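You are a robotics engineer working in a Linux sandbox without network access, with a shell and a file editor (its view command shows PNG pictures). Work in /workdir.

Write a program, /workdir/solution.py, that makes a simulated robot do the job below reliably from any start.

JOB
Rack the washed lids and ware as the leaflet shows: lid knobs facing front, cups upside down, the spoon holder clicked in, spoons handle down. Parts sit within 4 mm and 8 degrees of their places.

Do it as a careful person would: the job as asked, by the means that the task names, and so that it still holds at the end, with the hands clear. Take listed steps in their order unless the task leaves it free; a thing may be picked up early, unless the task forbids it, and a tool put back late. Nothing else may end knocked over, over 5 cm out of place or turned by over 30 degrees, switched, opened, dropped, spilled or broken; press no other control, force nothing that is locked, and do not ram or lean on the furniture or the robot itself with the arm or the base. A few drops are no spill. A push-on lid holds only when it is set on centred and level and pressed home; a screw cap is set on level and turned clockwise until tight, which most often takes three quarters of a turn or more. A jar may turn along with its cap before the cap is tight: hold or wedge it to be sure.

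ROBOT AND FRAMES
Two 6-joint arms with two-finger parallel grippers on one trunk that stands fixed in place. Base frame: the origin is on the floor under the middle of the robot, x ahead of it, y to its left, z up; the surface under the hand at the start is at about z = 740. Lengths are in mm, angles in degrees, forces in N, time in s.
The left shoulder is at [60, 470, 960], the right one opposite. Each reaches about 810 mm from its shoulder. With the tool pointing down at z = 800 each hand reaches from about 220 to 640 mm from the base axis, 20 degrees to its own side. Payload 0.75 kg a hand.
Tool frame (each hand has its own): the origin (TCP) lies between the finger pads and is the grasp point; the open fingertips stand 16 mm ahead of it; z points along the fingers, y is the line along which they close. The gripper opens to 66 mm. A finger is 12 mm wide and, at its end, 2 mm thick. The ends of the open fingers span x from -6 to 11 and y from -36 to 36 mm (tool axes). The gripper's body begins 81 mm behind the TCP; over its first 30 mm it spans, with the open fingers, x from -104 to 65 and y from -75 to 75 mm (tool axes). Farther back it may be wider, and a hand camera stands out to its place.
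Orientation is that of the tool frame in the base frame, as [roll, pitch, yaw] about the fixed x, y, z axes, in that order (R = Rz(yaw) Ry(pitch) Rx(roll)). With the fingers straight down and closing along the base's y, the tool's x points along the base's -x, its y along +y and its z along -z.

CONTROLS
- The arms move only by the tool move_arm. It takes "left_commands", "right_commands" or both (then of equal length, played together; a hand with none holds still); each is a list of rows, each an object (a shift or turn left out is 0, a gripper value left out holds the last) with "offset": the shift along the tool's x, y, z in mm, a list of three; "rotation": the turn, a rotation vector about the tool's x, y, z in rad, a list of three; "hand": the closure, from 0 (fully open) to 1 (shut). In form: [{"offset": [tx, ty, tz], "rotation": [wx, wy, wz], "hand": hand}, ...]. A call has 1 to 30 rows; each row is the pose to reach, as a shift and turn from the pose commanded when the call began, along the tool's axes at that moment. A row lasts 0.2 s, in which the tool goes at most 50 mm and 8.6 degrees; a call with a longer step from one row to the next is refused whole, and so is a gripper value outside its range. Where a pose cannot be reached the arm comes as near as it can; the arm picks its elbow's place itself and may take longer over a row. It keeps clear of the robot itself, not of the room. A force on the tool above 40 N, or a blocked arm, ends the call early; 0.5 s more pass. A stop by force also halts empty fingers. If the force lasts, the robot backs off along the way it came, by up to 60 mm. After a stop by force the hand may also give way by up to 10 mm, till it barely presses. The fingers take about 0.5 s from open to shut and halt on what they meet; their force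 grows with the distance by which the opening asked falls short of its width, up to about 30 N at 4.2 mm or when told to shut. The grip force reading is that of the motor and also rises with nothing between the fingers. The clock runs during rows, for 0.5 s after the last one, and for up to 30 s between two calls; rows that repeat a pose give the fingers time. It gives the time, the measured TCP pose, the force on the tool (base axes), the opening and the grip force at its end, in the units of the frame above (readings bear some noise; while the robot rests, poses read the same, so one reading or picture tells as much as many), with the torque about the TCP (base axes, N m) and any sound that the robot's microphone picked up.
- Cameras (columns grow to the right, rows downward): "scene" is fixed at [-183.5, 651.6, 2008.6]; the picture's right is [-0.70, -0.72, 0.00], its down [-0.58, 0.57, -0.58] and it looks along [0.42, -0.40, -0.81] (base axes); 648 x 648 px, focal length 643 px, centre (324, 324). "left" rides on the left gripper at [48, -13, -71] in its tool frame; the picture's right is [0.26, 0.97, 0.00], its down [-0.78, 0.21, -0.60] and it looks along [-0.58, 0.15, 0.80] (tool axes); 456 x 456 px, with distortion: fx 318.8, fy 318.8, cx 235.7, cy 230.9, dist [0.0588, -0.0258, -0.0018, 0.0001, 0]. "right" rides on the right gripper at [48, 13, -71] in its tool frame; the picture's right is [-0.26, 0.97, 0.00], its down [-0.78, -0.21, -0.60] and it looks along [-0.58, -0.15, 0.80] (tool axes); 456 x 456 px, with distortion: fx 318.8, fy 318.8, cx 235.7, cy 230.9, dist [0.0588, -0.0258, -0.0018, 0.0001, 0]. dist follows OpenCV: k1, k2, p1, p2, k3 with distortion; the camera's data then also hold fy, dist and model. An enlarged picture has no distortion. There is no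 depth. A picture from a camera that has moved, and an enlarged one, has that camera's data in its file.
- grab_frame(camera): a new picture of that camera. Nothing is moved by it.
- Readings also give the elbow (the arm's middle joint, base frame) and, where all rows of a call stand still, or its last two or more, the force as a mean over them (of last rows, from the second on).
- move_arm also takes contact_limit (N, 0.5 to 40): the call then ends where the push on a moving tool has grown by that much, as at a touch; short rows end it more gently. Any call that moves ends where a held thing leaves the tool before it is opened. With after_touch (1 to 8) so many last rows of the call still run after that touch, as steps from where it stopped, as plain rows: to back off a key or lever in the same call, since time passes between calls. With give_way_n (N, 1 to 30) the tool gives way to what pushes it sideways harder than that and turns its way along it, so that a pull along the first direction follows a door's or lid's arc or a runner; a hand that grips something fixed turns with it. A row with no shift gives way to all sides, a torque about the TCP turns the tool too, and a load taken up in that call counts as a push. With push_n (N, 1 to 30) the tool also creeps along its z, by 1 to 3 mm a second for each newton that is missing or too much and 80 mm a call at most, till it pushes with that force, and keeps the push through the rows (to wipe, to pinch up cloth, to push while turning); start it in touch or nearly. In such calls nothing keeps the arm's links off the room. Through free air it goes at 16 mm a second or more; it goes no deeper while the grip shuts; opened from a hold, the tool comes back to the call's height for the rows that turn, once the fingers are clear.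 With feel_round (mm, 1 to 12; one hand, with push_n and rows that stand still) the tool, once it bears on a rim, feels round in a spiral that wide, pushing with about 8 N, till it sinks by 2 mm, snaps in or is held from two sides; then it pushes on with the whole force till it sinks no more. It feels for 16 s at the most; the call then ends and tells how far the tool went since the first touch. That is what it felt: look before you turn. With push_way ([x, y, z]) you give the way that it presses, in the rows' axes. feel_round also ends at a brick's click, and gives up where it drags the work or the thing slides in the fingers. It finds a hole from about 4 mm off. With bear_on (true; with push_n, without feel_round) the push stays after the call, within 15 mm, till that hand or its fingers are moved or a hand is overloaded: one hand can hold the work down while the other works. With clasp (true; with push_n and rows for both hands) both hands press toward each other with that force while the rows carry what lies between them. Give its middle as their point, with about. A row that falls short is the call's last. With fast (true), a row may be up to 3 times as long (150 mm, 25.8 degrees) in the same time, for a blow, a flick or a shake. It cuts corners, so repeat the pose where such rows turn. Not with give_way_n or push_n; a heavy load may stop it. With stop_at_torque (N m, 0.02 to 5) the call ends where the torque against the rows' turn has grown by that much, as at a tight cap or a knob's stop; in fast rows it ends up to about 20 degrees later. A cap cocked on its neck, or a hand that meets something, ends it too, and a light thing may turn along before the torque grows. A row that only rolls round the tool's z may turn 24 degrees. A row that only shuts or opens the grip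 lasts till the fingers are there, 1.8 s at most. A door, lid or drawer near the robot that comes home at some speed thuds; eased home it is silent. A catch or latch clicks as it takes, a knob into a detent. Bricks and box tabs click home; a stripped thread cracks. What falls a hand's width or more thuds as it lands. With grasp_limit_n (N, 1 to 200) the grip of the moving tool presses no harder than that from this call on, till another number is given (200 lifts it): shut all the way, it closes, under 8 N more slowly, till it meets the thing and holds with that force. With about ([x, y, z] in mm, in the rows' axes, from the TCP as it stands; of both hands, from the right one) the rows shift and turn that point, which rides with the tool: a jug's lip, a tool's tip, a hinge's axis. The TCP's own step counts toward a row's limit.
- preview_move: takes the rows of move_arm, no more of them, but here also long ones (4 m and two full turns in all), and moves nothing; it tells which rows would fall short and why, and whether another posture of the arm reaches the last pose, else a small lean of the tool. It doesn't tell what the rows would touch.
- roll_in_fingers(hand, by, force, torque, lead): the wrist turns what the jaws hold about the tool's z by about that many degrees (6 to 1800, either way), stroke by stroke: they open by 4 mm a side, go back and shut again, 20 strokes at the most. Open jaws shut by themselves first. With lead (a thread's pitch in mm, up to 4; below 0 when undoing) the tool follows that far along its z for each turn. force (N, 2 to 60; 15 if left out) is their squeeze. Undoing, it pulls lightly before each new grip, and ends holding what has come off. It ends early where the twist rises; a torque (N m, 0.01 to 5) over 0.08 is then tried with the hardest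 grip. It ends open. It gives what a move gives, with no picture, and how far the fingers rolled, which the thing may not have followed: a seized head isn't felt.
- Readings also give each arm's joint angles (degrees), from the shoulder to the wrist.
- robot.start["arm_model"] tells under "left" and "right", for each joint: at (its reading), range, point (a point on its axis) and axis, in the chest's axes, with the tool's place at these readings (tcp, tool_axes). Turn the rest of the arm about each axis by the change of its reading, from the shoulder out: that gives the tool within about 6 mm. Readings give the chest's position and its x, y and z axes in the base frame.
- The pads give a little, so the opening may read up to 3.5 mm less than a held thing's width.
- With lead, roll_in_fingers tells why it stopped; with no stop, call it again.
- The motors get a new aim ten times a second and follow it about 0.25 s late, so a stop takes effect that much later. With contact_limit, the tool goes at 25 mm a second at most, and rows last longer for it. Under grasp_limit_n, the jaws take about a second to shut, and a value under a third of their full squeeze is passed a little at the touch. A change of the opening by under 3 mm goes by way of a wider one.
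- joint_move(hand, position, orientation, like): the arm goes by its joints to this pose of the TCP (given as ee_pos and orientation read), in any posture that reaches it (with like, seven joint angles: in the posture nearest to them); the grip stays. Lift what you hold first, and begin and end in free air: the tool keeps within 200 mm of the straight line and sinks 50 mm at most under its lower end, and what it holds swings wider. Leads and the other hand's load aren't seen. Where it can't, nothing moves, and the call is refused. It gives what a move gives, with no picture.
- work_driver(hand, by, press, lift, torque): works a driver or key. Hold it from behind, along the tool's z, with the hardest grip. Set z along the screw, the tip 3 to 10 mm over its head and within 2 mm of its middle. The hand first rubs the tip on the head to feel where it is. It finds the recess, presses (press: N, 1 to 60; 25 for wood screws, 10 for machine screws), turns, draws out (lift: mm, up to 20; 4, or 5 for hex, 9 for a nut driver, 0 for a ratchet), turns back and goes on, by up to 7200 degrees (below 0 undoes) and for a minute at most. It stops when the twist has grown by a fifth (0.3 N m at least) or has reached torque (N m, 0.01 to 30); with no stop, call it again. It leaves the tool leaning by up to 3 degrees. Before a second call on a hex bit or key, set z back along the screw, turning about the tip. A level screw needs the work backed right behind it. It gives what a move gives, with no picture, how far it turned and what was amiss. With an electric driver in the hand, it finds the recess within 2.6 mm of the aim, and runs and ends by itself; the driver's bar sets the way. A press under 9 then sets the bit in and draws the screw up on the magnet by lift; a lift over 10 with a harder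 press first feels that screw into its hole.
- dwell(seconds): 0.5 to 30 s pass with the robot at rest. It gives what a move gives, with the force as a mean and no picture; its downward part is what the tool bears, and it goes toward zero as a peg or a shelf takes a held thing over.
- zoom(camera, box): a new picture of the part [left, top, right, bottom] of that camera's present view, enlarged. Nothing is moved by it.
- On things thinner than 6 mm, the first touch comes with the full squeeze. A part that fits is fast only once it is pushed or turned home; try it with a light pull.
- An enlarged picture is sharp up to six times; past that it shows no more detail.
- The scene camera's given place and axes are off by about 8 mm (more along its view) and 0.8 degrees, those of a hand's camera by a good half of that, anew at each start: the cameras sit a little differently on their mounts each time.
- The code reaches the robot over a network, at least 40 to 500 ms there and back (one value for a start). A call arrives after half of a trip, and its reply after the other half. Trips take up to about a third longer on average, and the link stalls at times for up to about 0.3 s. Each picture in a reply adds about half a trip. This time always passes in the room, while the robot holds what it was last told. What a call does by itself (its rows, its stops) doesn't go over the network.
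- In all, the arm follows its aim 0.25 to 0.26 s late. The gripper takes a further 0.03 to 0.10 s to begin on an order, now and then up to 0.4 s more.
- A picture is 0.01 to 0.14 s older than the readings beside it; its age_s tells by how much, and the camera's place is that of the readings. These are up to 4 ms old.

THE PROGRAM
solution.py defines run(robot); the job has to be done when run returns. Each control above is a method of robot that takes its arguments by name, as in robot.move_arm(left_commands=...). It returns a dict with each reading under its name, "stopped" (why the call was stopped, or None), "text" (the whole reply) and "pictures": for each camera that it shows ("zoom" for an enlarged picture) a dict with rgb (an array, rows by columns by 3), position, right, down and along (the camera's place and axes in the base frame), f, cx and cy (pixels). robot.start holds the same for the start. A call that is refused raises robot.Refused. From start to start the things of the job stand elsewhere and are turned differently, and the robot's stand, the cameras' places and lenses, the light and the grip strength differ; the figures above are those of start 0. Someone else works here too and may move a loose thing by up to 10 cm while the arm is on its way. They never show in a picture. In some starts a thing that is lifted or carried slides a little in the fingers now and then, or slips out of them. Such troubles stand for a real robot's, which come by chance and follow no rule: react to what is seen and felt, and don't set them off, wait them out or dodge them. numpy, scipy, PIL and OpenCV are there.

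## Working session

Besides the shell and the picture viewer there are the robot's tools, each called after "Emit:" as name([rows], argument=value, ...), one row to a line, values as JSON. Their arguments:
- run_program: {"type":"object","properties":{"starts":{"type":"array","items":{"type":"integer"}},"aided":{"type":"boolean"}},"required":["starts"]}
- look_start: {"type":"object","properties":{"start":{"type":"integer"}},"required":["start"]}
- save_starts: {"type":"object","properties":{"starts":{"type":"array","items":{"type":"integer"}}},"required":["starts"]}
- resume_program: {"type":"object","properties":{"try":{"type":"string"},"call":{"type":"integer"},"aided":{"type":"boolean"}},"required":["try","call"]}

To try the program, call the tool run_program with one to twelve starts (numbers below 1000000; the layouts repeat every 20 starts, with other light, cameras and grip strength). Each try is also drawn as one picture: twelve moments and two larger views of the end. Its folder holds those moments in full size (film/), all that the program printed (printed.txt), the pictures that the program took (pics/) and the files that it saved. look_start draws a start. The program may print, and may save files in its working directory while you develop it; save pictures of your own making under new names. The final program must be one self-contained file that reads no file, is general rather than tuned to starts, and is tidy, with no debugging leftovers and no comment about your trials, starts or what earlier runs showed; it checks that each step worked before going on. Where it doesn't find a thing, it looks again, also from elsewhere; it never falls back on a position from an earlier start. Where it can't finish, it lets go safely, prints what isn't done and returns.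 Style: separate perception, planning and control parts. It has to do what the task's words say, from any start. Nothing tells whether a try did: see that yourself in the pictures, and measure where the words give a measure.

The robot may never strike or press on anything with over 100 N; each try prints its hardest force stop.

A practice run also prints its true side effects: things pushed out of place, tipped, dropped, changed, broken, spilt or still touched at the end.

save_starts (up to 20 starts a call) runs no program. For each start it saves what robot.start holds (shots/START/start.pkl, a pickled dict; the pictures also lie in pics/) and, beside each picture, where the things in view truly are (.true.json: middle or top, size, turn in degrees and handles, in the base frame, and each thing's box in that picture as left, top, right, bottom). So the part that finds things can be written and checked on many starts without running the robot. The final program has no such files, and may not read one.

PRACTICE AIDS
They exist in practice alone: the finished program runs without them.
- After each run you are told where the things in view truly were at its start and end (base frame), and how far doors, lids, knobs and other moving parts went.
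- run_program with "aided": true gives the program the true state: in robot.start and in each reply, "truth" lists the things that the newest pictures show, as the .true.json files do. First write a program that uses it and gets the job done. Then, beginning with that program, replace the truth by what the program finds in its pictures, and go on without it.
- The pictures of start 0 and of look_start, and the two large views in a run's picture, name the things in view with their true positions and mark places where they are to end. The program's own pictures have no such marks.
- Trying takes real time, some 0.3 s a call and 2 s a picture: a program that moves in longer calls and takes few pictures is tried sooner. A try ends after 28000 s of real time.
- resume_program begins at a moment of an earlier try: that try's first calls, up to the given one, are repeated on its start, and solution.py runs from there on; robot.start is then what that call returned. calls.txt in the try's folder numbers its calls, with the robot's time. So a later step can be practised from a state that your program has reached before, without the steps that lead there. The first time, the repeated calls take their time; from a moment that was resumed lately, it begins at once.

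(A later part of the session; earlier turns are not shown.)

```bash
cd /workdir/dev; cat src/70_job.py
```

```text
# ======================================================================================================================
# The job
# ======================================================================================================================

RACK_POINTS = grid([-110, 0, 125], [-150, -50, 50, 150], [35])
RACK_REGION = grid(range(300, 700, 60), range(-400, 300, 60), [30])  # where it may stand
SIDE_AREAS = {"left": (-230, 330, 180, 700), "right": (-290, 300, -720, -180)}  # x from, x to, y from, y to in the rack's frame
LIKELY_WARE = {"left": (*LID_SIZES, "tumbler"), "right": ("plate", "holder", "bowl", "spoon")}  # where to look first
SEARCH_STEPS = [(0, 0), (0, 0), (-0.8, 0), (0.8, 0), (0, 0.8), (0, -0.8), (-1.4, 0.8), (1.4, -0.8), (-1.4, -0.8), (1.4, 0.8)]
RACKED_MARGIN = -0.06  # amid the rack's wires fewer of a thing's edges show
FINGER_END = np.array([[PAD_MIDDLE, 0, FINGERTIP]])
TROUBLES = (Setback, ValueError, cv2.error)  # a step that did not work, or a picture or a posture that makes no sense


class Cell:
    """The robot in its room: moves that keep clear of things, and looks at them."""

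    def __init__(self, robot):
        self.calibration, self.room = Calibration(), Room()
        self.arms = {side: Arm(robot, side, self.calibration) for side in SIDES}
        self.cameras = Cameras(robot, self.calibration, self.arms)

    def obstacles(self, side):
        partner = self.arms[other(side)]
        return self.room.on_the_way() + partner.body.solids(partner.joints).grown(8)

    def go(self, side, joints, margin=28.0):
        """Takes an arm to a posture, with less of a margin only where there is no other way."""
        arm = self.arms[side]
        if np.isnan(joints).any():
            raise Setback(f"the {side} arm cannot reach that far")
        if travel_length(arm.joints, joints) > 10:
            paths = (plan_path(arm.body, arm.joints, joints, self.obstacles(side), share * margin) for share in (1.0, 0.6, 0.3))
            corners = next(filter(None, paths), None)
            if corners is None:
                raise Setback(f"the {side} arm finds no free way")
            arm.travel(corners)

    def rest(self, side, points):
        """Draws an arm back to where it hides least of some points from the scene camera."""
        arm, postures = self.arms[side], rest_postures(side)
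        hidden = [arm.body.solids(joints).grown(15).hide(self.cameras.scene_pose[:3, 3], points).mean() for joints in postures]
        self.go(side, postures[np.argmin(hidden + travel_length(arm.joints, postures) / 20000)])

    def work_area(self):
        """Points spread over the rack, or over where it may stand."""
        return RACK_REGION if self.room.rack is None else apply(self.room.rack, RACK_POINTS)

    def withdraw(self, side):
        """Takes a hand away from whatever it is near: a load goes straight up, empty fingers go back along themselves."""
        arm = self.arms[side]
        for _ in range(3):
            if arm.body.gap(arm.joints, self.obstacles(side)) < 12:
                arm.ease()
                line = arm.body.line(arm.tool, shift(z=28) @ arm.tool if arm.hold else arm.tool @ shift(z=-25))[1:]
                raised = arm.joints - np.outer([0.8, 1.6, 2.4], [0, 1, 0, 0, 0, 0])
                arm.follow(raised if np.isnan(line).any() else line)

    def recover(self, trouble):
        """After a step has gone wrong: finds out what the hands still hold, and gets them clear."""
        print(f"Trouble: {trouble}.")
        empty_first = sorted(SIDES, key=lambda side: bool(self.arms[side].hold))
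        for step, side in itertools.product((self.feel, self.withdraw, self.stand_by), empty_first):
            try:
                step(side)
            except TROUBLES as further:
                print(f"Trouble: {further}.")

    def feel(self, side):
        self.arms[side].pause()

    def stand_by(self, side):
        if not self.arms[side].hold:
            self.rest(side, self.work_area())

    def persist(self, step, *arguments):
        """Does a step, and tries again if it goes wrong."""
        for _ in range(2):
            try:
                return step(*arguments)
            except TROUBLES as trouble:
                self.recover(trouble)
        return step(*arguments)

    def find_rack(self):
        """Gives the rack a first rough place, from the scene camera or else from a hand."""
        for side in SIDES:
            self.rest(side, RACK_REGION)
        for name in ("scene",) + SIDES:
            if name != "scene":
                postures, _ = viewpoints(self.arms[name].body, RACK_REGION.mean(0), [480], [60, 75])
                self.go(name, postures[np.nanargmin(strain(postures))], 40.0)
            view = self.cameras.take(name, RACK_REGION if name == "scene" else None, 40)
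            guesses = [shift(x, y) for x, y in grid([430, 550], [-260, -130, 0, 130])]
            found = [align_rack(guess, view, 110 / norm(guess[:3, 3] - view.eye) / DEG, range(-9, 10, 3)) for guess in guesses]
            pose = max(found, key=lambda pair: pair[0])[1]
            way = pose[:3, 3] - view.eye
            pose = shift(*(view.eye - way * view.eye[2] / way[2])) @ rot_z(heading(pose))
            fit = sight_rack(pose, view, 1.5 if name == "scene" else 8.0)
            if fit.support > 0.55 and fit.seen > 0.3:
                self.calibration.first_rack = self.room.rack = pose
                return
            if name != "scene":
                self.rest(name, RACK_REGION)
        raise Setback("the rack was not found")

    def calibrate(self, side):
        """Looks at the rack from many sides till the arm's errors are known."""
        arm, calibration = self.arms[side], self.calibration
        postures, _ = viewpoints(arm.body, apply(self.room.rack, [10, 20, 30]), [290, 370], [32, 48, 64, 80], [-100, -50, 0, 50, 100])
        postures = postures[strain(postures) < 0.5]
        postures = postures[np.random.default_rng(0).permutation(len(postures))[:160]]
        sightings = 0
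        for _ in range(16):
            margin = 38.0 if sightings < 2 else 20.0
            obstacles = self.obstacles(side)
            for index in telling_postures(calibration, side, postures, arm.joints):
                camera = Camera(self.cameras.lenses[side], arm.body.tool(postures[index]) @ camera_mount(side),
                                ROBOT_TABLE + hand_solids(arm.width).moved(arm.body.tool(postures[index])))
                if camera.sees(self.work_area()).mean() > 0.65 and arm.body.gap(postures[index], obstacles) > margin:
                    break
            else:
                break
            self.go(side, postures[index], max(margin, 28.0))
            postures = np.delete(postures, index, 0)
            view = self.cameras.take(side)
            fit = sight_rack(self.room.rack, view, np.clip(2.5 * calibration.doubt(side, arm.readings), 1.0, 15.0))
            if fit.support > 0.58:
                calibration.add(side, arm.readings, inverse(fit.pose) @ view.pose, fit.covariance)
                self.room.rack = calibration.rack()
                sightings += 1
            if sightings >= 9:
                break
        self.stand_by(side)
        if sightings < 5:
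            raise Setback(f"the {side} hand does not see the rack well enough")

    def calibrate_scene_camera(self):
        view = self.cameras.take("scene", self.work_area(), 40)
        fit = sight_rack(self.room.rack, view, 3.0)
        self.cameras.scene_trusted = fit.support > 0.55 and fit.seen > 0.3
        if self.cameras.scene_trusted:
            self.cameras.scene_pose = self.room.rack @ inverse(fit.pose) @ view.pose

    def overlook(self, side, points, distances, count=1, earlier=(), subject=None, keep_out=Solids(), zoom=True):
        """Views of some points from an arm's camera, each as clear and from as new a direction as can be."""
        arm, partner, target, views = self.arms[side], self.arms[other(side)], points.mean(0), []
        obstacles = self.obstacles(side) + keep_out.grown(18)
        if not arm.hold and arm.body.holding(FULL_OPENING).gap(arm.joints, obstacles) > 4:
            arm.set_opening(FULL_OPENING)
        postures, eyes = viewpoints(arm.body, target, distances, [25, 40, 54, 66, 78] if subject else [42, 54, 66, 78], [-35, 0, 35])
        ways, earlier = unit(eyes - target), [unit(view.eye - target) for view in earlier]
        screens = self.room.near_work([subject]) + partner.body.solids(partner.joints, partner.thing is not subject)
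        for _ in range(count):
            likeness = np.max([abs(ways @ way) for way in earlier], 0) if earlier else 0.0
            costs = strain(postures) + travel_length(arm.joints, postures) / 4000 + norm(eyes - target, axis=1) / 800
            costs += 1.5 * likeness ** 3 + 2.0 * (likeness > 0.97) - (0.0 if subject else 0.8) * ways[:, 2]
            index = clearest_view(arm.body, self.cameras.lenses[side], postures, costs, points, screens, obstacles, 24.0)
            if index is None:
                break
            self.go(side, postures[index])
            views.append(self.cameras.take(side, points if zoom else None, 35, subject))
            earlier.append(ways[index])
        return views

    def scene_views(self, points, border, subject=None):
        """The scene camera's view of some points, if it can see them."""
        if self.cameras.scene_trusted and self.cameras.camera("scene", subject).sees(points).mean() > 0.2:
            return [self.cameras.take("scene", points, border, subject)]
        return []

    def survey(self, side, kinds):
        """Finds what is still missing of some kinds of ware, on one side of the rack."""
        x0, x1, y0, y1 = SIDE_AREAS[side]
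        points = apply(self.room.rack, grid(np.linspace(x0, x1, 5), np.linspace(y0, y1, 5), [30]))
        self.rest(side, points)
        views = self.scene_views(points, 10)
        for parts in ((points[:15], points[10:]), (points[0::5], points[4::5], points[20:]), (points[1::5], points[3::5])):
            for part in parts:
                views += self.overlook(side, part, [340, 400], 2 if len(part) > 5 else 1, zoom=False)
            chart = Chart(views, self.room.rack @ shift(x0 - 60, y0 - 40), (x1 - x0 + 100, y1 - y0 + 80))
            for kind in filter(self.room.missing, kinds):
                self.room.things += [Thing(kind, pose) for pose in find_things(kind, self.room.missing(kind), chart, self.room.near_work())]
            if not any(map(self.room.missing, kinds)):
                break
        self.stand_by(side)

    def prepare(self):
        """Finds the rack, the robot's own errors and the ware."""
        self.persist(self.find_rack)
        for side in SIDES:
            self.persist(self.calibrate, side)
        self.calibrate_scene_camera()
        for side in SIDES:
            self.persist(self.survey, side, LIKELY_WARE[side])
        for side in SIDES:
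            if any(map(self.room.missing, LIKELY_WARE[other(side)])):
                self.persist(self.survey, side, LIKELY_WARE[other(side)])
        self.room.surveyed = True

    def sight(self, thing, views):
        """Updates a resting thing's pose, and tells whether the views show it there or near by. The first view is the newest."""
        fit = fit_unmoved(thing.kind, thing.pose, views, self.room.near_work([thing]))
        margin = RACKED_MARGIN if self.room.in_rack(thing.pose[:3, 3]) else 0.06
        if convincing(thing.kind, fit, margin) and fit.supports.get(0, 1.0) > LEAST_SUPPORT.get(thing.kind, USUAL_SUPPORT) + margin - 0.16:
            thing.pose = fit.pose
            return True
        return False

    def track(self, thing, views):
        """Looks for a standing thing round its last place, and tells whether it was found."""
        corner = shift(thing.pose[0, 3] - 220, thing.pose[1, 3] - 220)
        poses = find_things(thing.kind, 1, Chart(views, corner, (440, 440)), self.room.near_work([thing]))
        thing.pose = poses[0] if poses else thing.pose
        return bool(poses)

    def look_over(self, side, thing):
        """Finds a resting thing anew, and its neighbours with it, since someone may have moved them."""
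        earlier = self.scene_views(thing.points(), 40)
        views = self.overlook(side, thing.points(), [240, 300], 1, subject=thing, zoom=False) + earlier
        moved = [t for t in self.room.loose_near(thing) if is_gone(t.kind, t.pose, views[:1], self.room.near_work([t]))]
        if moved or not self.sight(thing, views):
            views = self.overlook(side, thing.points(), [320, 380], 2, zoom=False) + self.scene_views(thing.points(), 150)
            thing.lost = not (self.sight(thing, views) or self.track(thing, views))
            for neighbour in moved:
                self.track(neighbour, views)
        if thing.lost:
            raise Setback(f"the {thing.kind} is not where it was")
        return views

    def seek(self, thing):
        """Looks for a thing that has been moved or has fallen, from ever more sides and ever farther off."""
        middle, views = thing.pose[:3, 3] * [1, 1, 0], []
        sides = sorted(SIDES, key=lambda side: norm(shoulder_pose(side)[:2, 3] - middle[:2]))
        for side, reach in zip(sides + sides[:1], (150, 150, 300)):
            points = middle + grid(*2 * [np.linspace(-0.7 * reach, 0.7 * reach, 4)], [25])
            for arm_side in SIDES:
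                self.rest(arm_side, points)
            views += self.scene_views(points, 60) + self.overlook(side, points, [150 + reach, 230 + reach], 3, views, zoom=False)
            pose = find_lost(thing.kind, thing.pose, views, reach, lambda spots: self.room.relief(spots, thing), self.room.near_work([thing]))
            if pose is not None:
                thing.pose, thing.lost = pose, False
                return True
        return False

    def check_grip(self, side, views, free=True):
        """Measures how a held thing sits in the fingers, and tells whether the views show it. It cannot swing unless it is free."""
        arm, hold = self.arms[side], self.arms[side].hold
        pose = find_held(hold.thing.kind, arm.tool @ hold.pose, arm.tool @ shift(PAD_MIDDLE, 0, 8), views, self.room.near_work(), free)
        if pose is not None:
            hold.pose, hold.thing.pose = inverse(arm.tool) @ pose, pose
        return pose is not None

    def glance(self, side, thing):
        """Views of a thing that is at one hand: from that hand and from the scene camera."""
        return [self.cameras.take(side, without=thing)] + self.scene_views(thing.points(), 25, thing)

    def watch(self, side, thing, tools=(), earlier=()):
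        """The same views, and one from the other hand, which goes to where it sees the thing and is clear of some tool poses."""
        arm, views = self.arms[side], self.glance(side, thing)
        postures = [arm.joints] + [arm.body.solve(tool, loosely=True) for tool in tools]
        keep_out = Solids.join(arm.body.solids(joints) for joints in postures if not np.isnan(joints).any())
< truncated lines 265-279 >
...D, views, others), key=lambda found: found.score)
        thing.lost = not (convincing(thing.kind, fit, RACKED_MARGIN) and fit.support > 0.6)
        thing.pose = thing.pose if thing.lost else fit.pose

    def review(self):
        """Looks the whole rack over, in case a later step has upset an earlier one."""
        for side in SIDES:
            self.stand_by(side)
        views = self.scene_views(self.work_area(), 90)
        for side in SIDES:
            views += self.overlook(side, self.work_area() + 30 * EZ, [300, 360], 2, views, zoom=False)
            self.stand_by(side)
        for thing in [thing for thing in self.room.things if thing.place and not thing.lost]:
            fit = Fit(thing.shape, thing.pose, LOOSE_SPREAD / 2, views, self.room.near_work([thing]))
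            if convincing(thing.kind, fit, RACKED_MARGIN, 1.0):
                thing.pose = fit.pose
            thing.lost = fit.seen > 1.0 and not convincing(thing.kind, fit, -0.15)


class Job(Cell):
    """Carries the things to their places."""

    def bodies(self):
        return {side: arm.body for side, arm in self.arms.items()}

    def carrier(self, thing):
        return next((side for side, arm in self.arms.items() if arm.thing is thing), None)

    def station(self, thing, place):
        return Station(self.room.rack @ place.aims, self.room.near_work([thing]), place.rise, place.costs, place)

    def seated(self, thing, neatly=False):
        return not (thing.held or thing.lost) and thing.place.holds(inverse(self.room.rack) @ thing.pose, neatly)

    def filled(self, place):
        thing = self.room.meant_for(place)
        return bool(thing) and self.seated(thing) and (thing.kind != "holder" or thing.snapped)

    def lift(self, thing):
        """How far a thing has to be raised: till it comes free, or only a little if it is seated."""
        if thing.held:
            return 0.0
        if self.seated(thing):
            return thing.place.entry
        near = norm(apply(inverse(self.room.rack), thing.pose[:3, 3]) - thing.place.pose[:3, 3]) < 30
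        return thing.place.rise if near else LIFT

    def approach(self, side, thing, end, start=None):
        """Brings an open hand in front of a thing, looks once more, and gives the grip to take."""
        arm, giver = self.arms[side], self.carrier(thing)
        views, doubted = [] if giver or self.seated(thing) else self.look_over(side, thing), None
        for _ in range(5):
            expected = thing.pose
            obstacles = start.obstacles if giver else self.room.near_work([thing])
            grip = plan_transfer(arm.body, GRIPS[thing.kind], [Station(expected, obstacles, self.lift(thing)), end])
            if grip.tools is None:
                raise Setback(f"the {side} hand finds no grip on the {thing.kind}")
            arm.set_opening(grip.opening)
            self.go(side, arm.body.solve(grip.tools[0] @ shift(z=-BACK_OFF)))
            if giver:
                if not self.check_grip(giver, self.glance(giver, thing) + [self.cameras.take(side, without=thing)]):
                    raise Setback(f"the {thing.kind} is not seen in the {giver} hand")
            elif not self.sight(thing, [self.cameras.take(side)] + views):
                if doubted is None or norm(doubted[:3, 3] - expected[:3, 3]) > 4:
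                    views, doubted = self.look_over(side, thing), expected
                    continue
            tool = thing.pose @ inverse(expected) @ grip.tools[0]
            if norm(tool[:3, 3] - grip.tools[0][:3, 3]) < 6:
                return (tool if giver else above(tool, self.room.ground(thing) - 0.5)), grip
        raise Setback(f"the {thing.kind} does not stay where it is")

    def reach(self, side, tool):
        """Brings the open fingers in along their own axis."""
        arm = self.arms[side]
        for back in (14.0, 5.0):
            arm.slide(tool @ shift(z=-back))
            arm.steer(tool @ shift(z=-back))
        if arm.settle(tool, 1.0, FINGER_END) > 3.5:
            raise Setback(f"the {side} hand does not get to its grip")

    def pick(self, side, thing, end, start=None):
        """Takes a thing up, or over from the other hand, in a grip that also serves at the station end."""
        arm, giver, lift = self.arms[side], self.carrier(thing), self.lift(thing)
        tool, grip = self.approach(side, thing, end, start)
        self.reach(side, tool)
        arm.set_opening(0.0)
        width = arm.width
        if not max(grip.width - 5.0, 1.2) < width < grip.width + 2.5:
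            arm.set_opening(grip.opening)
            raise Setback(f"the fingers closed to {width:.0f} mm, which is not the {thing.kind}")
        arm.hold, thing.held, thing.snapped = Hold(thing, inverse(tool) @ thing.pose, width, grip.opening), True, False
        if giver:
            self.let_go(giver)
        if lift:
            arm.slide(shift(z=lift) @ tool)
        self.check_grip(side, self.glance(side, thing), lift >= 20)

    def let_go(self, side):
        arm, hold = self.arms[side], self.arms[side].hold
        tool, arm.hold = arm.tool, None
        hold.thing.held = self.carrier(hold.thing) is not None
        arm.set_opening(hold.opening)
        arm.slide(tool @ shift(z=-BACK_OFF))

    def carry(self, side, station):
        """Takes a held thing to just over a station, and gives the pose that it is to have there."""
        arm = self.arms[side]
        transfer = plan_transfer(arm.body, arm.hold.grips(), [station])
        if transfer.tools is None:
            raise Setback(f"the {side} hand cannot put the {arm.thing.kind} down as it holds it")
        self.go(side, arm.body.solve(shift(z=station.rise) @ transfer.tools[0]))
        return transfer.tools[0] @ arm.hold.pose

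    def take_aim(self, side, goal, station, views):
        """Measures anew how a thing is held. That has to be known, and to leave the hand room at the thing's goal."""
        arm, hold = self.arms[side], self.arms[side].hold
        planned = goal @ inverse(hold.pose)
        if not self.check_grip(side, views):
            if not self.check_grip(side, self.watch(side, hold.thing, [planned, planned @ shift(z=-BACK_OFF)], views)):
                self.put_away(side)
                raise Setback(f"the {hold.thing.kind} was not seen in the {side} hand")
        tool = goal @ inverse(hold.pose)
        if abs(to_twist(inverse(planned) @ tool)).max() > 4 and station.crowding(arm.body, tool, hold.width, hold.opening) == np.inf:
            raise Setback(f"the {hold.thing.kind} has slid in the {side} hand")

    def set_down(self, side, goal, station):
        """Lets a held thing down to a pose. Where it catches on the way, it is raised, looked at and tried again."""
        arm, hold, place = self.arms[side], self.arms[side].hold, station.place
        entry, seated, press = (place.entry, place.seated, place.press) if place else (6.0, 5.0, 0.0)
        foot = apply(inverse(goal), lowest_points(apply(goal, hold.thing.shape.balls[:, :3])))

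        def aim(aside):
            return shift(*aside, 0) @ goal @ inverse(hold.pose), apply(hold.pose, foot)

        tool, height = aim((0, 0))[0], station.rise
        self.take_aim(side, goal, station, self.watch(side, hold.thing, [tool, tool @ shift(z=-BACK_OFF)]))
        for attempt, aside in enumerate(SEARCH_STEPS):
            tool, points = aim(aside)
            arm.settle(shift(z=height) @ tool, 0.8 if height <= entry + 4 else 1.2, points, (1, 1, 0.3))
            if height > entry + 4:
                height = arm.let_down(tool, steps_down(height, entry), points)
                if height < entry + HELD_UP:
                    self.check_grip(side, self.watch_again(side, hold.thing), free=False)
                    (tool, points), height = aim(aside), entry
                    arm.settle(shift(z=entry) @ tool, 0.8, points, (1, 1, 0.3))
            if height <= entry + 4:
                height = arm.let_down(tool, steps_down(height, max(seated - 4.5, 0.3)), points)
                if press and height < entry and not arm.snapped:
                    height = arm.bed(tool, (height if height > 1.5 else 0.0) - press, points)
            if height < seated:
                hold.thing.snapped = arm.snapped
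                return
            arm.ease()
            height = entry if height < entry + 2 else min(height + 10, station.rise)
            arm.slide(shift(z=height + 1) @ tool)
            if attempt % 2 == 0:
                self.take_aim(side, goal, station, self.watch_again(side, hold.thing))
        raise Setback(f"the {hold.thing.kind} does not go down into its place")

    def put_away(self, side):
        """Lets a held thing down by feel, on a free spot if the hand can get to one, and lets go of it."""
        arm, thing = self.arms[side], self.arms[side].thing
        self.withdraw(side)
        station = Station(self.room.free_spots(thing) + [thing.first_pose], self.room.near_work([thing]), 70.0)
        if plan_transfer(arm.body, arm.hold.grips(), [station]).tools is not None:
            self.carry(side, station)
        height = move_balls(arm.tool, arm.body.front)[:, 2].min()
        arm.let_down(shift(z=-height) @ arm.tool, steps_down(height, -4.0), FINGER_END)
        arm.ease()
        self.let_go(side)
        thing.lost = True

    def click_in(self, thing):
        """Presses on the holder's middle till it snaps into its seat."""
        station = Station(self.room.rack @ thing.place.pose, self.room.near_work([thing]), 20.0)
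        presses = {side: plan_transfer(body, HOLDER_PRESSES, [station]) for side, body in self.bodies().items()}
        side = min(SIDES, key=lambda name: presses[name].cost)
        if presses[side].tools is None:
            raise Setback("no hand reaches the holder's middle")
        arm, tool = self.arms[side], presses[side].tools[0]
        self.rest(other(side), thing.points())
        arm.set_opening(0.0)
        self.go(side, arm.body.solve(shift(z=35) @ tool))
        arm.settle(shift(z=14) @ tool, 1.2, FINGER_END)
        arm.let_down(tool, np.arange(8, -34, -4), FINGER_END, 45.0)
        thing.snapped = arm.snapped
        arm.ease()
        arm.slide(shift(z=40) @ tool)
        arm.set_opening(FULL_OPENING)
        self.inspect(side, thing)
        thing.snapped |= self.seated(thing) and thing.pose[2, 3] < RACK_FLOOR + 1.5

    def move_on(self, thing):
        """Takes a thing one leg on: to its place, or to where it can be taken anew."""
        target = self.station(thing, thing.place)
        side, end = plan_leg(self.bodies(), {name: arm.hold for name, arm in self.arms.items()}, self.room, thing, target)
        if side is None:
            if thing.held:
                self.put_away(self.carrier(thing))
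            thing.lost = True
            raise Setback(f"there is no way to bring the {thing.kind} to its place")
        self.rest(other(side), thing.points())
        if not thing.held:
            self.pick(side, thing, end)
        goal = self.carry(side, end)
        if end.taker:
            self.pick(other(side), thing, target, end.taker)
            self.rest(side, thing.points())
            side, end = other(side), target
            goal = self.carry(side, end)
        self.set_down(side, goal, end)
        self.let_go(side)
        self.inspect(side, thing)

    def touch_up(self, thing):
        """Raises a thing that is seated but askew by a little, and sets it down anew."""
        place, obstacles = thing.place, self.room.near_work([thing])
        goals = self.room.rack @ place.aims[0] @ GRIPS[thing.kind].spins
        goal = goals[norm(to_twist(inverse(thing.pose) @ goals), axis=1).argmin()]
        start, end = Station(thing.pose, obstacles, place.entry), Station(goal, obstacles, place.entry, place=place)
        costs = {side: plan_transfer(body, GRIPS[thing.kind], [start, end]).cost for side, body in self.bodies().items()}
        side = min(SIDES, key=costs.get)
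        if costs[side] < np.inf:
            self.rest(other(side), thing.points())
            self.pick(side, thing, end)
            self.set_down(side, goal, end)
            self.let_go(side)
            self.inspect(side, thing)

    def choose(self, place):
        """The thing for a place: of those that are left, the nearest. One that was not found before is looked for again."""
        for side in SIDES:
            if not (self.room.meant_for(place) or self.room.unassigned(place.kind)):
                self.persist(self.survey, side, [place.kind])
        if not self.room.meant_for(place) and self.room.unassigned(place.kind):
            self.room.assign(min(self.room.unassigned(place.kind), key=lambda thing: thing.pose[0, 3]), place)
        return self.room.meant_for(place)

    def fill(self, place):
        """Brings a thing to a place, leg by leg. After a setback it goes on from where the thing then is."""
        thing, setbacks, touch_ups = self.choose(place), 0, 0
        for _ in range(14 if thing else 0):
            try:
                if thing.lost and not self.seek(thing):
                    return
                if not self.seated(thing):
                    self.move_on(thing)
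                elif thing.kind == "holder" and not thing.snapped:
                    self.click_in(thing)
                elif touch_ups < 4 and not self.seated(thing, neatly=True):
                    touch_ups += 1
                    self.touch_up(thing)
                else:
                    return
            except TROUBLES as trouble:
                self.recover(trouble)
                setbacks += 1
                if setbacks == 6:
                    break
        self.free_hands()

    def free_hands(self):
        for side in SIDES:
            if self.arms[side].hold:
                self.persist(self.put_away, side)

    def work_through(self, places):
        """Fills the places that are still empty, in their order. Spoons need their holder."""
        for place in places:
            blocked = place.kind == "spoon" and not all(self.filled(seat) for seat in places if seat.kind == "holder")
            if not (self.filled(place) or blocked):
                self.fill(place)

    def finish(self):
        """Lets go of whatever is held and takes the hands clear."""
        self.free_hands()
        for side in SIDES:
            self.persist(self.stand_by, side)


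def run(robot):
    job, places = Job(robot), leaflet_places()
    try:
        try:
            job.prepare()
            job.work_through(places)
            job.persist(job.review)
            job.work_through(places)
        finally:
            job.finish()
    except TROUBLES as trouble:
        print(f"Given up: {trouble}.")
    undone = [f"{place.kind} in {place.name}" for place in places if not job.filled(place)]
    print("Not done: " + ", ".join(undone) + "." if undone else "All the ware is in the rack.")
```

```bash
cd /workdir/dev; sed -n 260,285p src/70_job.py; cat src/60_control.py
```

```text
    def watch(self, side, thing, tools=(), earlier=()):
        """The same views, and one from the other hand, which goes to where it sees the thing and is clear of some tool poses."""
        arm, views = self.arms[side], self.glance(side, thing)
        postures = [arm.joints] + [arm.body.solve(tool, loosely=True) for tool in tools]
        keep_out = Solids.join(arm.body.solids(joints) for joints in postures if not np.isnan(joints).any())
        return views + self.overlook(other(side), thing.points(), [230, 320, 420], 1, [views[0], *earlier], thing, keep_out)

    def watch_again(self, side, thing):
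        """Views from both hands as they stand; the scene camera stands in if the other hand does not see the thing."""
        points = thing.points()
        if self.cameras.camera(other(side), thing).sees(points, self.room.near_work([thing])).mean() < 0.2:
            return self.glance(side, thing)
        return [self.cameras.take(side, without=thing), self.cameras.take(other(side), points, 25, thing)]

    def inspect(self, side, thing):
        """Measures how a thing has come to rest."""
        views, others = self.watch(side, thing), self.room.near_work([thing])
        fit = Fit(thing.shape, thing.pose, LOOSE_SPREAD, views, others)
        if not convincing(thing.kind, fit, 0.06):
            fit = max(fit, Fit(thing.shape, thing.pose, 2.5 * LOOSE_SPREAD, views, others), key=lambda found: found.score)
        thing.lost = not (convincing(thing.kind, fit, RACKED_MARGIN) and fit.support > 0.6)
        thing.pose = thing.pose if thing.lost else fit.pose

    def review(self):
        """Looks the whole rack over, in case a later step has upset an earlier one."""
        for side in SIDES:


# ======================================================================================================================
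# Control
# ======================================================================================================================

HELD_UP = 7.0  # a tool that stays this far above its aim is resting on something


class Setback(Exception):
    """A step did not work."""


def order(robot, control, **arguments):
    try:
        return getattr(robot, control)(**arguments)
    except robot.Refused as refusal:
        raise Setback(f"{control} was refused: {refusal}") from None


def joint_readings(reply, side):
    angles, sign = reply[side + "_joint angles"], MIRROR[side]
    return np.array([sign * angles[0], angles[1], angles[3], sign * angles[4], angles[5], sign * angles[6]], float)


class Arm:
    """Moves one arm in the world frame. Its joints are soft and have friction, so their aims lead the angles wanted."""

    def __init__(self, robot, side, calibration):
        self.robot, self.side, self.calibration = robot, side, calibration
        self.hold = None
        self.snapped = False  # whether something has been heard to snap home
        self.read(robot.start)
        self.forget_aim()

    def forget_aim(self):
        """After a stop the aim is only roughly known: it is about where the arm stands."""
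        self.aim, self.push, self.trim, self.adrift = self.readings, np.zeros(6), np.zeros(6), True

    def read(self, reply):
        self.reply, self.width = reply, reply[self.side + "_width"]
        self.snapped |= any(sound in str(reply.get("heard")) for sound in ("snap", "click"))
        pose = shift(*reply[self.side + "_ee_pos"])
        pose[:3, :3] = Rotation.from_euler("xyz", reply[self.side + "_orientation"], degrees=True).as_matrix()
        self.readings = nearest_joints(inverse(shoulder_pose(self.side)) @ pose, joint_readings(reply, self.side))

    @property
    def thing(self):
        return self.hold.thing if self.hold else None

    @property
    def joints(self):
        return self.readings + self.calibration.offsets(self.side)

    @property
    def body(self):
        load = (self.thing.shape, self.hold.pose) if self.hold else None
        return Body(self.side, self.calibration.shoulder(self.side), self.width, load)

    @property
    def tool(self):
        return self.calibration.shoulder(self.side) @ tool_pose(self.joints)

    def lead(self, joints, push):
        """The aims at which the joints come to these angles when pushed in these directions."""
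        torques = gravity_torques(joints)
        sag = torques * [0, 0.13, 0.13, 0.5, 0.15, 0] + [0, 0.2, 0, 0, 0, 0]
        friction = np.array([0.12, 0.3 + 0.07 * abs(torques[1]), 0.4, 0.18, 0.16, 0.12])
        return joints - self.calibration.offsets(self.side) - sag + push * friction + self.trim

    def take_command(self):
        """Gives the arm an aim where it stands, so that later rows have a known pose to count from."""
        self.push, self.trim = np.zeros(6), np.zeros(6)
        aim = self.lead(self.joints, self.push)
        pose, sign = shoulder_pose(self.side) @ tool_pose(aim), MIRROR[self.side]
        self.read(order(
            self.robot, "joint_move", hand=self.side, position=pose[:3, 3].tolist(),
            orientation=(Rotation.from_matrix(pose[:3, :3]).as_euler("xyz") / DEG).tolist(),
            like=[float(a) for a in (sign * aim[0], aim[1], 0, aim[2], sign * aim[3], aim[4], sign * aim[5])]))
        self.aim, self.adrift = aim, False

    def play(self, aims):
        """Sends joint aims, one for each row."""
        for first in range(0, len(aims), 30):
            part = aims[first:first + 30]
            twists = to_twist(inverse(tool_pose(self.aim)) @ tool_pose(part))
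            rows = [{"offset": t[:3].tolist(), "rotation": (t[3:] * DEG).tolist()} for t in twists]
            self.read(order(self.robot, "move_arm", **{self.side + "_commands": rows}))
            self.aim, stop = part[-1], self.reply["stopped"] or "out of reach" * ("out of reach" in self.reply["text"])
            if stop:
                self.forget_aim()
            self.mind_load()
            if stop:
                raise Setback(f"the {self.side} arm was stopped: {stop}")

    def mind_load(self):
        """Keeps a held thing's pose up to date, and notices when the fingers have closed on nothing."""
        thing = self.thing
        if thing:
            thing.pose = self.tool @ self.hold.pose
            if self.width < 1.2 or "left the tool" in str(self.reply.get("stopped")):
                self.hold, thing.held, thing.lost = None, False, True
                thing.pose[2, 3] = min(thing.pose[2, 3], thing.first_pose[2, 3])
                raise Setback(f"the {thing.kind} has slipped out of the {self.side} hand")

    def follow(self, path):
        """Passes through postures, one for each row."""
        if np.isnan(path).any():
            raise Setback(f"the {self.side} arm cannot reach that far")
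        aims, last = [], self.joints
        for joints in path:
            moving = abs(joints - last) * JOINT_LEVERS > 0.45
            self.push, last = np.where(moving, np.sign(joints - last), self.push), np.where(moving, joints, last)
            aims.append(self.lead(joints, self.push))
        easing = math.ceil(travel_length(self.aim, aims[0]) / 16)
        self.play(np.vstack([between_joints(self.aim, aims[0], np.arange(1, easing) / easing), aims]))

    def travel(self, corners, step=None):
        """Goes through postures in straight joins, easing off at each. A row is at most step millimetres long."""
        if self.adrift:
            self.take_command()
        step = step or (24.0 if self.hold else 38.0)
        path = []
        for start, end in zip(corners, corners[1:]):
            tools = tool_pose(between_joints(start, end, np.linspace(0, 1, 13)))
            twists = to_twist(inverse(tools[:-1]) @ tools[1:])
            count = math.ceil(12 * max(norm(twists[:, :3], axis=1).max(), 5.5 * norm(twists[:, 3:], axis=1).max(), 0.1) / step)
            speeds = np.r_[0.25, 0.6, np.ones(max(count - 1, 0)), 0.6, 0.25]
            path += list(between_joints(start, end, np.cumsum(speeds) / speeds.sum()))
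        self.trim = self.trim / 2
        self.follow(np.array(path))

    def slide(self, tool, step=8.0):
        """Takes the tool along a straight line."""
        self.follow(self.body.line(self.tool, tool, step)[1:])

    def miss(self, tool, points):
        """How far points that ride with the tool are from where they would be at this tool pose."""
        return apply(self.tool, points) - apply(tool, points)

    def steer(self, tool):
        """Trims the aims by what the joints now lack of a tool pose."""
        errors = np.nan_to_num(self.body.solve(tool, loosely=True) - self.joints)
        self.trim = np.clip(self.trim + np.where(errors * self.push > 0, 0.65, 0.35) * errors, -1.0, 1.0)

    def settle(self, tool, tolerance=1.0, points=np.zeros((1, 3)), weights=(1, 1, 1), tries=12):
        """Goes to a tool pose and corrects the aim till the points are within the tolerance; gives how far off they stay."""
        for attempt in range(tries + 1):
            miss = norm(self.miss(tool, points) * weights, axis=1).max()
            if miss < tolerance * max(1, attempt / 6) or attempt == tries:
                return miss
            if attempt:
                self.steer(tool)
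            self.slide(tool)

    def let_down(self, tool, heights, points, most_lag=HELD_UP):
        """Goes down through heights over a tool pose, steering at each, and gives the height at which it ends or is held up."""
        self.snapped = False
        for height in heights:
            self.follow(self.body.solve(shift(z=height) @ tool, loosely=True)[None])
            lag = self.miss(shift(z=height) @ tool, points)[:, 2].mean()
            if lag > most_lag or self.snapped:
                break
            self.steer(shift(z=height + lag * (0.2 if height > 4 else 1.0)) @ tool)
        return height + lag

    def bed(self, tool, height, points, tolerance=0.7):
        """Aims at a height over a tool pose that makes the load bear lightly, and shifts it till it is right over that pose."""
        for attempt in range(10):
            self.follow(self.body.solve(shift(z=height) @ tool, loosely=True)[None])
            miss = self.miss(tool, points).mean(0)
            if norm(miss[:2]) < tolerance * max(1, attempt / 4) or self.snapped:
                break
            self.steer(shift(z=miss[2]) @ tool)
        return miss[2]

    def ease(self):
        """Stops pressing: brings the aim back to where the arm stands."""
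        self.push, self.trim = np.zeros(6), np.zeros(6)
        self.follow(self.joints[None])

    def pause(self):
        """Lets things come to rest, and takes fresh readings."""
        self.read(order(self.robot, "dwell", seconds=0.5))
        self.mind_load()

    def set_opening(self, opening):
        if opening == 0 or abs(opening - self.width) > 1:
            hand = float(np.clip(1 - opening / FULL_OPENING, 0, 1))
            self.read(order(self.robot, "move_arm", **{self.side + "_commands": [{"hand": hand}]}))
            if self.reply["stopped"]:
                self.forget_aim()


class Cameras:
    """Takes pictures and gives them their true poses."""

    def __init__(self, robot, calibration, arms):
        self.robot, self.calibration, self.arms = robot, calibration, arms
        self.lenses = robot.start["pictures"]
        self.scene_pose, self.scene_trusted = calibration.trunk() @ camera_pose(self.lenses["scene"]), False

    def blockers(self, name, without=None):
        """The robot as it stands, but for one held thing."""
        return Solids.join([ROBOT_TABLE] + [arm.body.solids(arm.joints, arm.thing is not without) for arm in self.arms.values()])

    def camera(self, name, without=None):
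        pose = self.scene_pose if name == "scene" else self.calibration.camera(name, self.arms[name].readings)
        return Camera(self.lenses[name], pose, self.blockers(name, without))

    def take(self, name, points=None, border=0.0, without=None):
        """A view from a camera, enlarged to some points with a border of so many millimetres if they are given."""
        camera = self.camera(name, without)
        half = np.inf
        if points is not None:
            pixels = np.clip(camera.project(points), 0, camera.size)
            half = max(np.ptp(pixels, axis=0).max() / 2 + border * camera.focal / norm(points.mean(0) - camera.eye), camera.size[0] / 11)
        if half < 0.42 * camera.size[0]:
            middle = np.clip((pixels.min(0) + pixels.max(0)) / 2, half + 1, camera.size - half - 1).astype(int)
            box = [int(v) for v in np.r_[middle - int(half), middle + int(half)]]
            picture = order(self.robot, "zoom", camera=name, box=box)["pictures"]["zoom"]
        else:
            picture = order(self.robot, "grab_frame", camera=name)["pictures"][name]
        if name == "scene":
            return View(picture, self.scene_pose, camera.blockers)
        arm = self.arms[name]
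        arm.readings = nearest_joints(inverse(shoulder_pose(name)) @ camera_pose(picture) @ inverse(camera_mount(name)), arm.readings)
        return View(picture, self.calibration.camera(name, arm.readings), camera.blockers)
```

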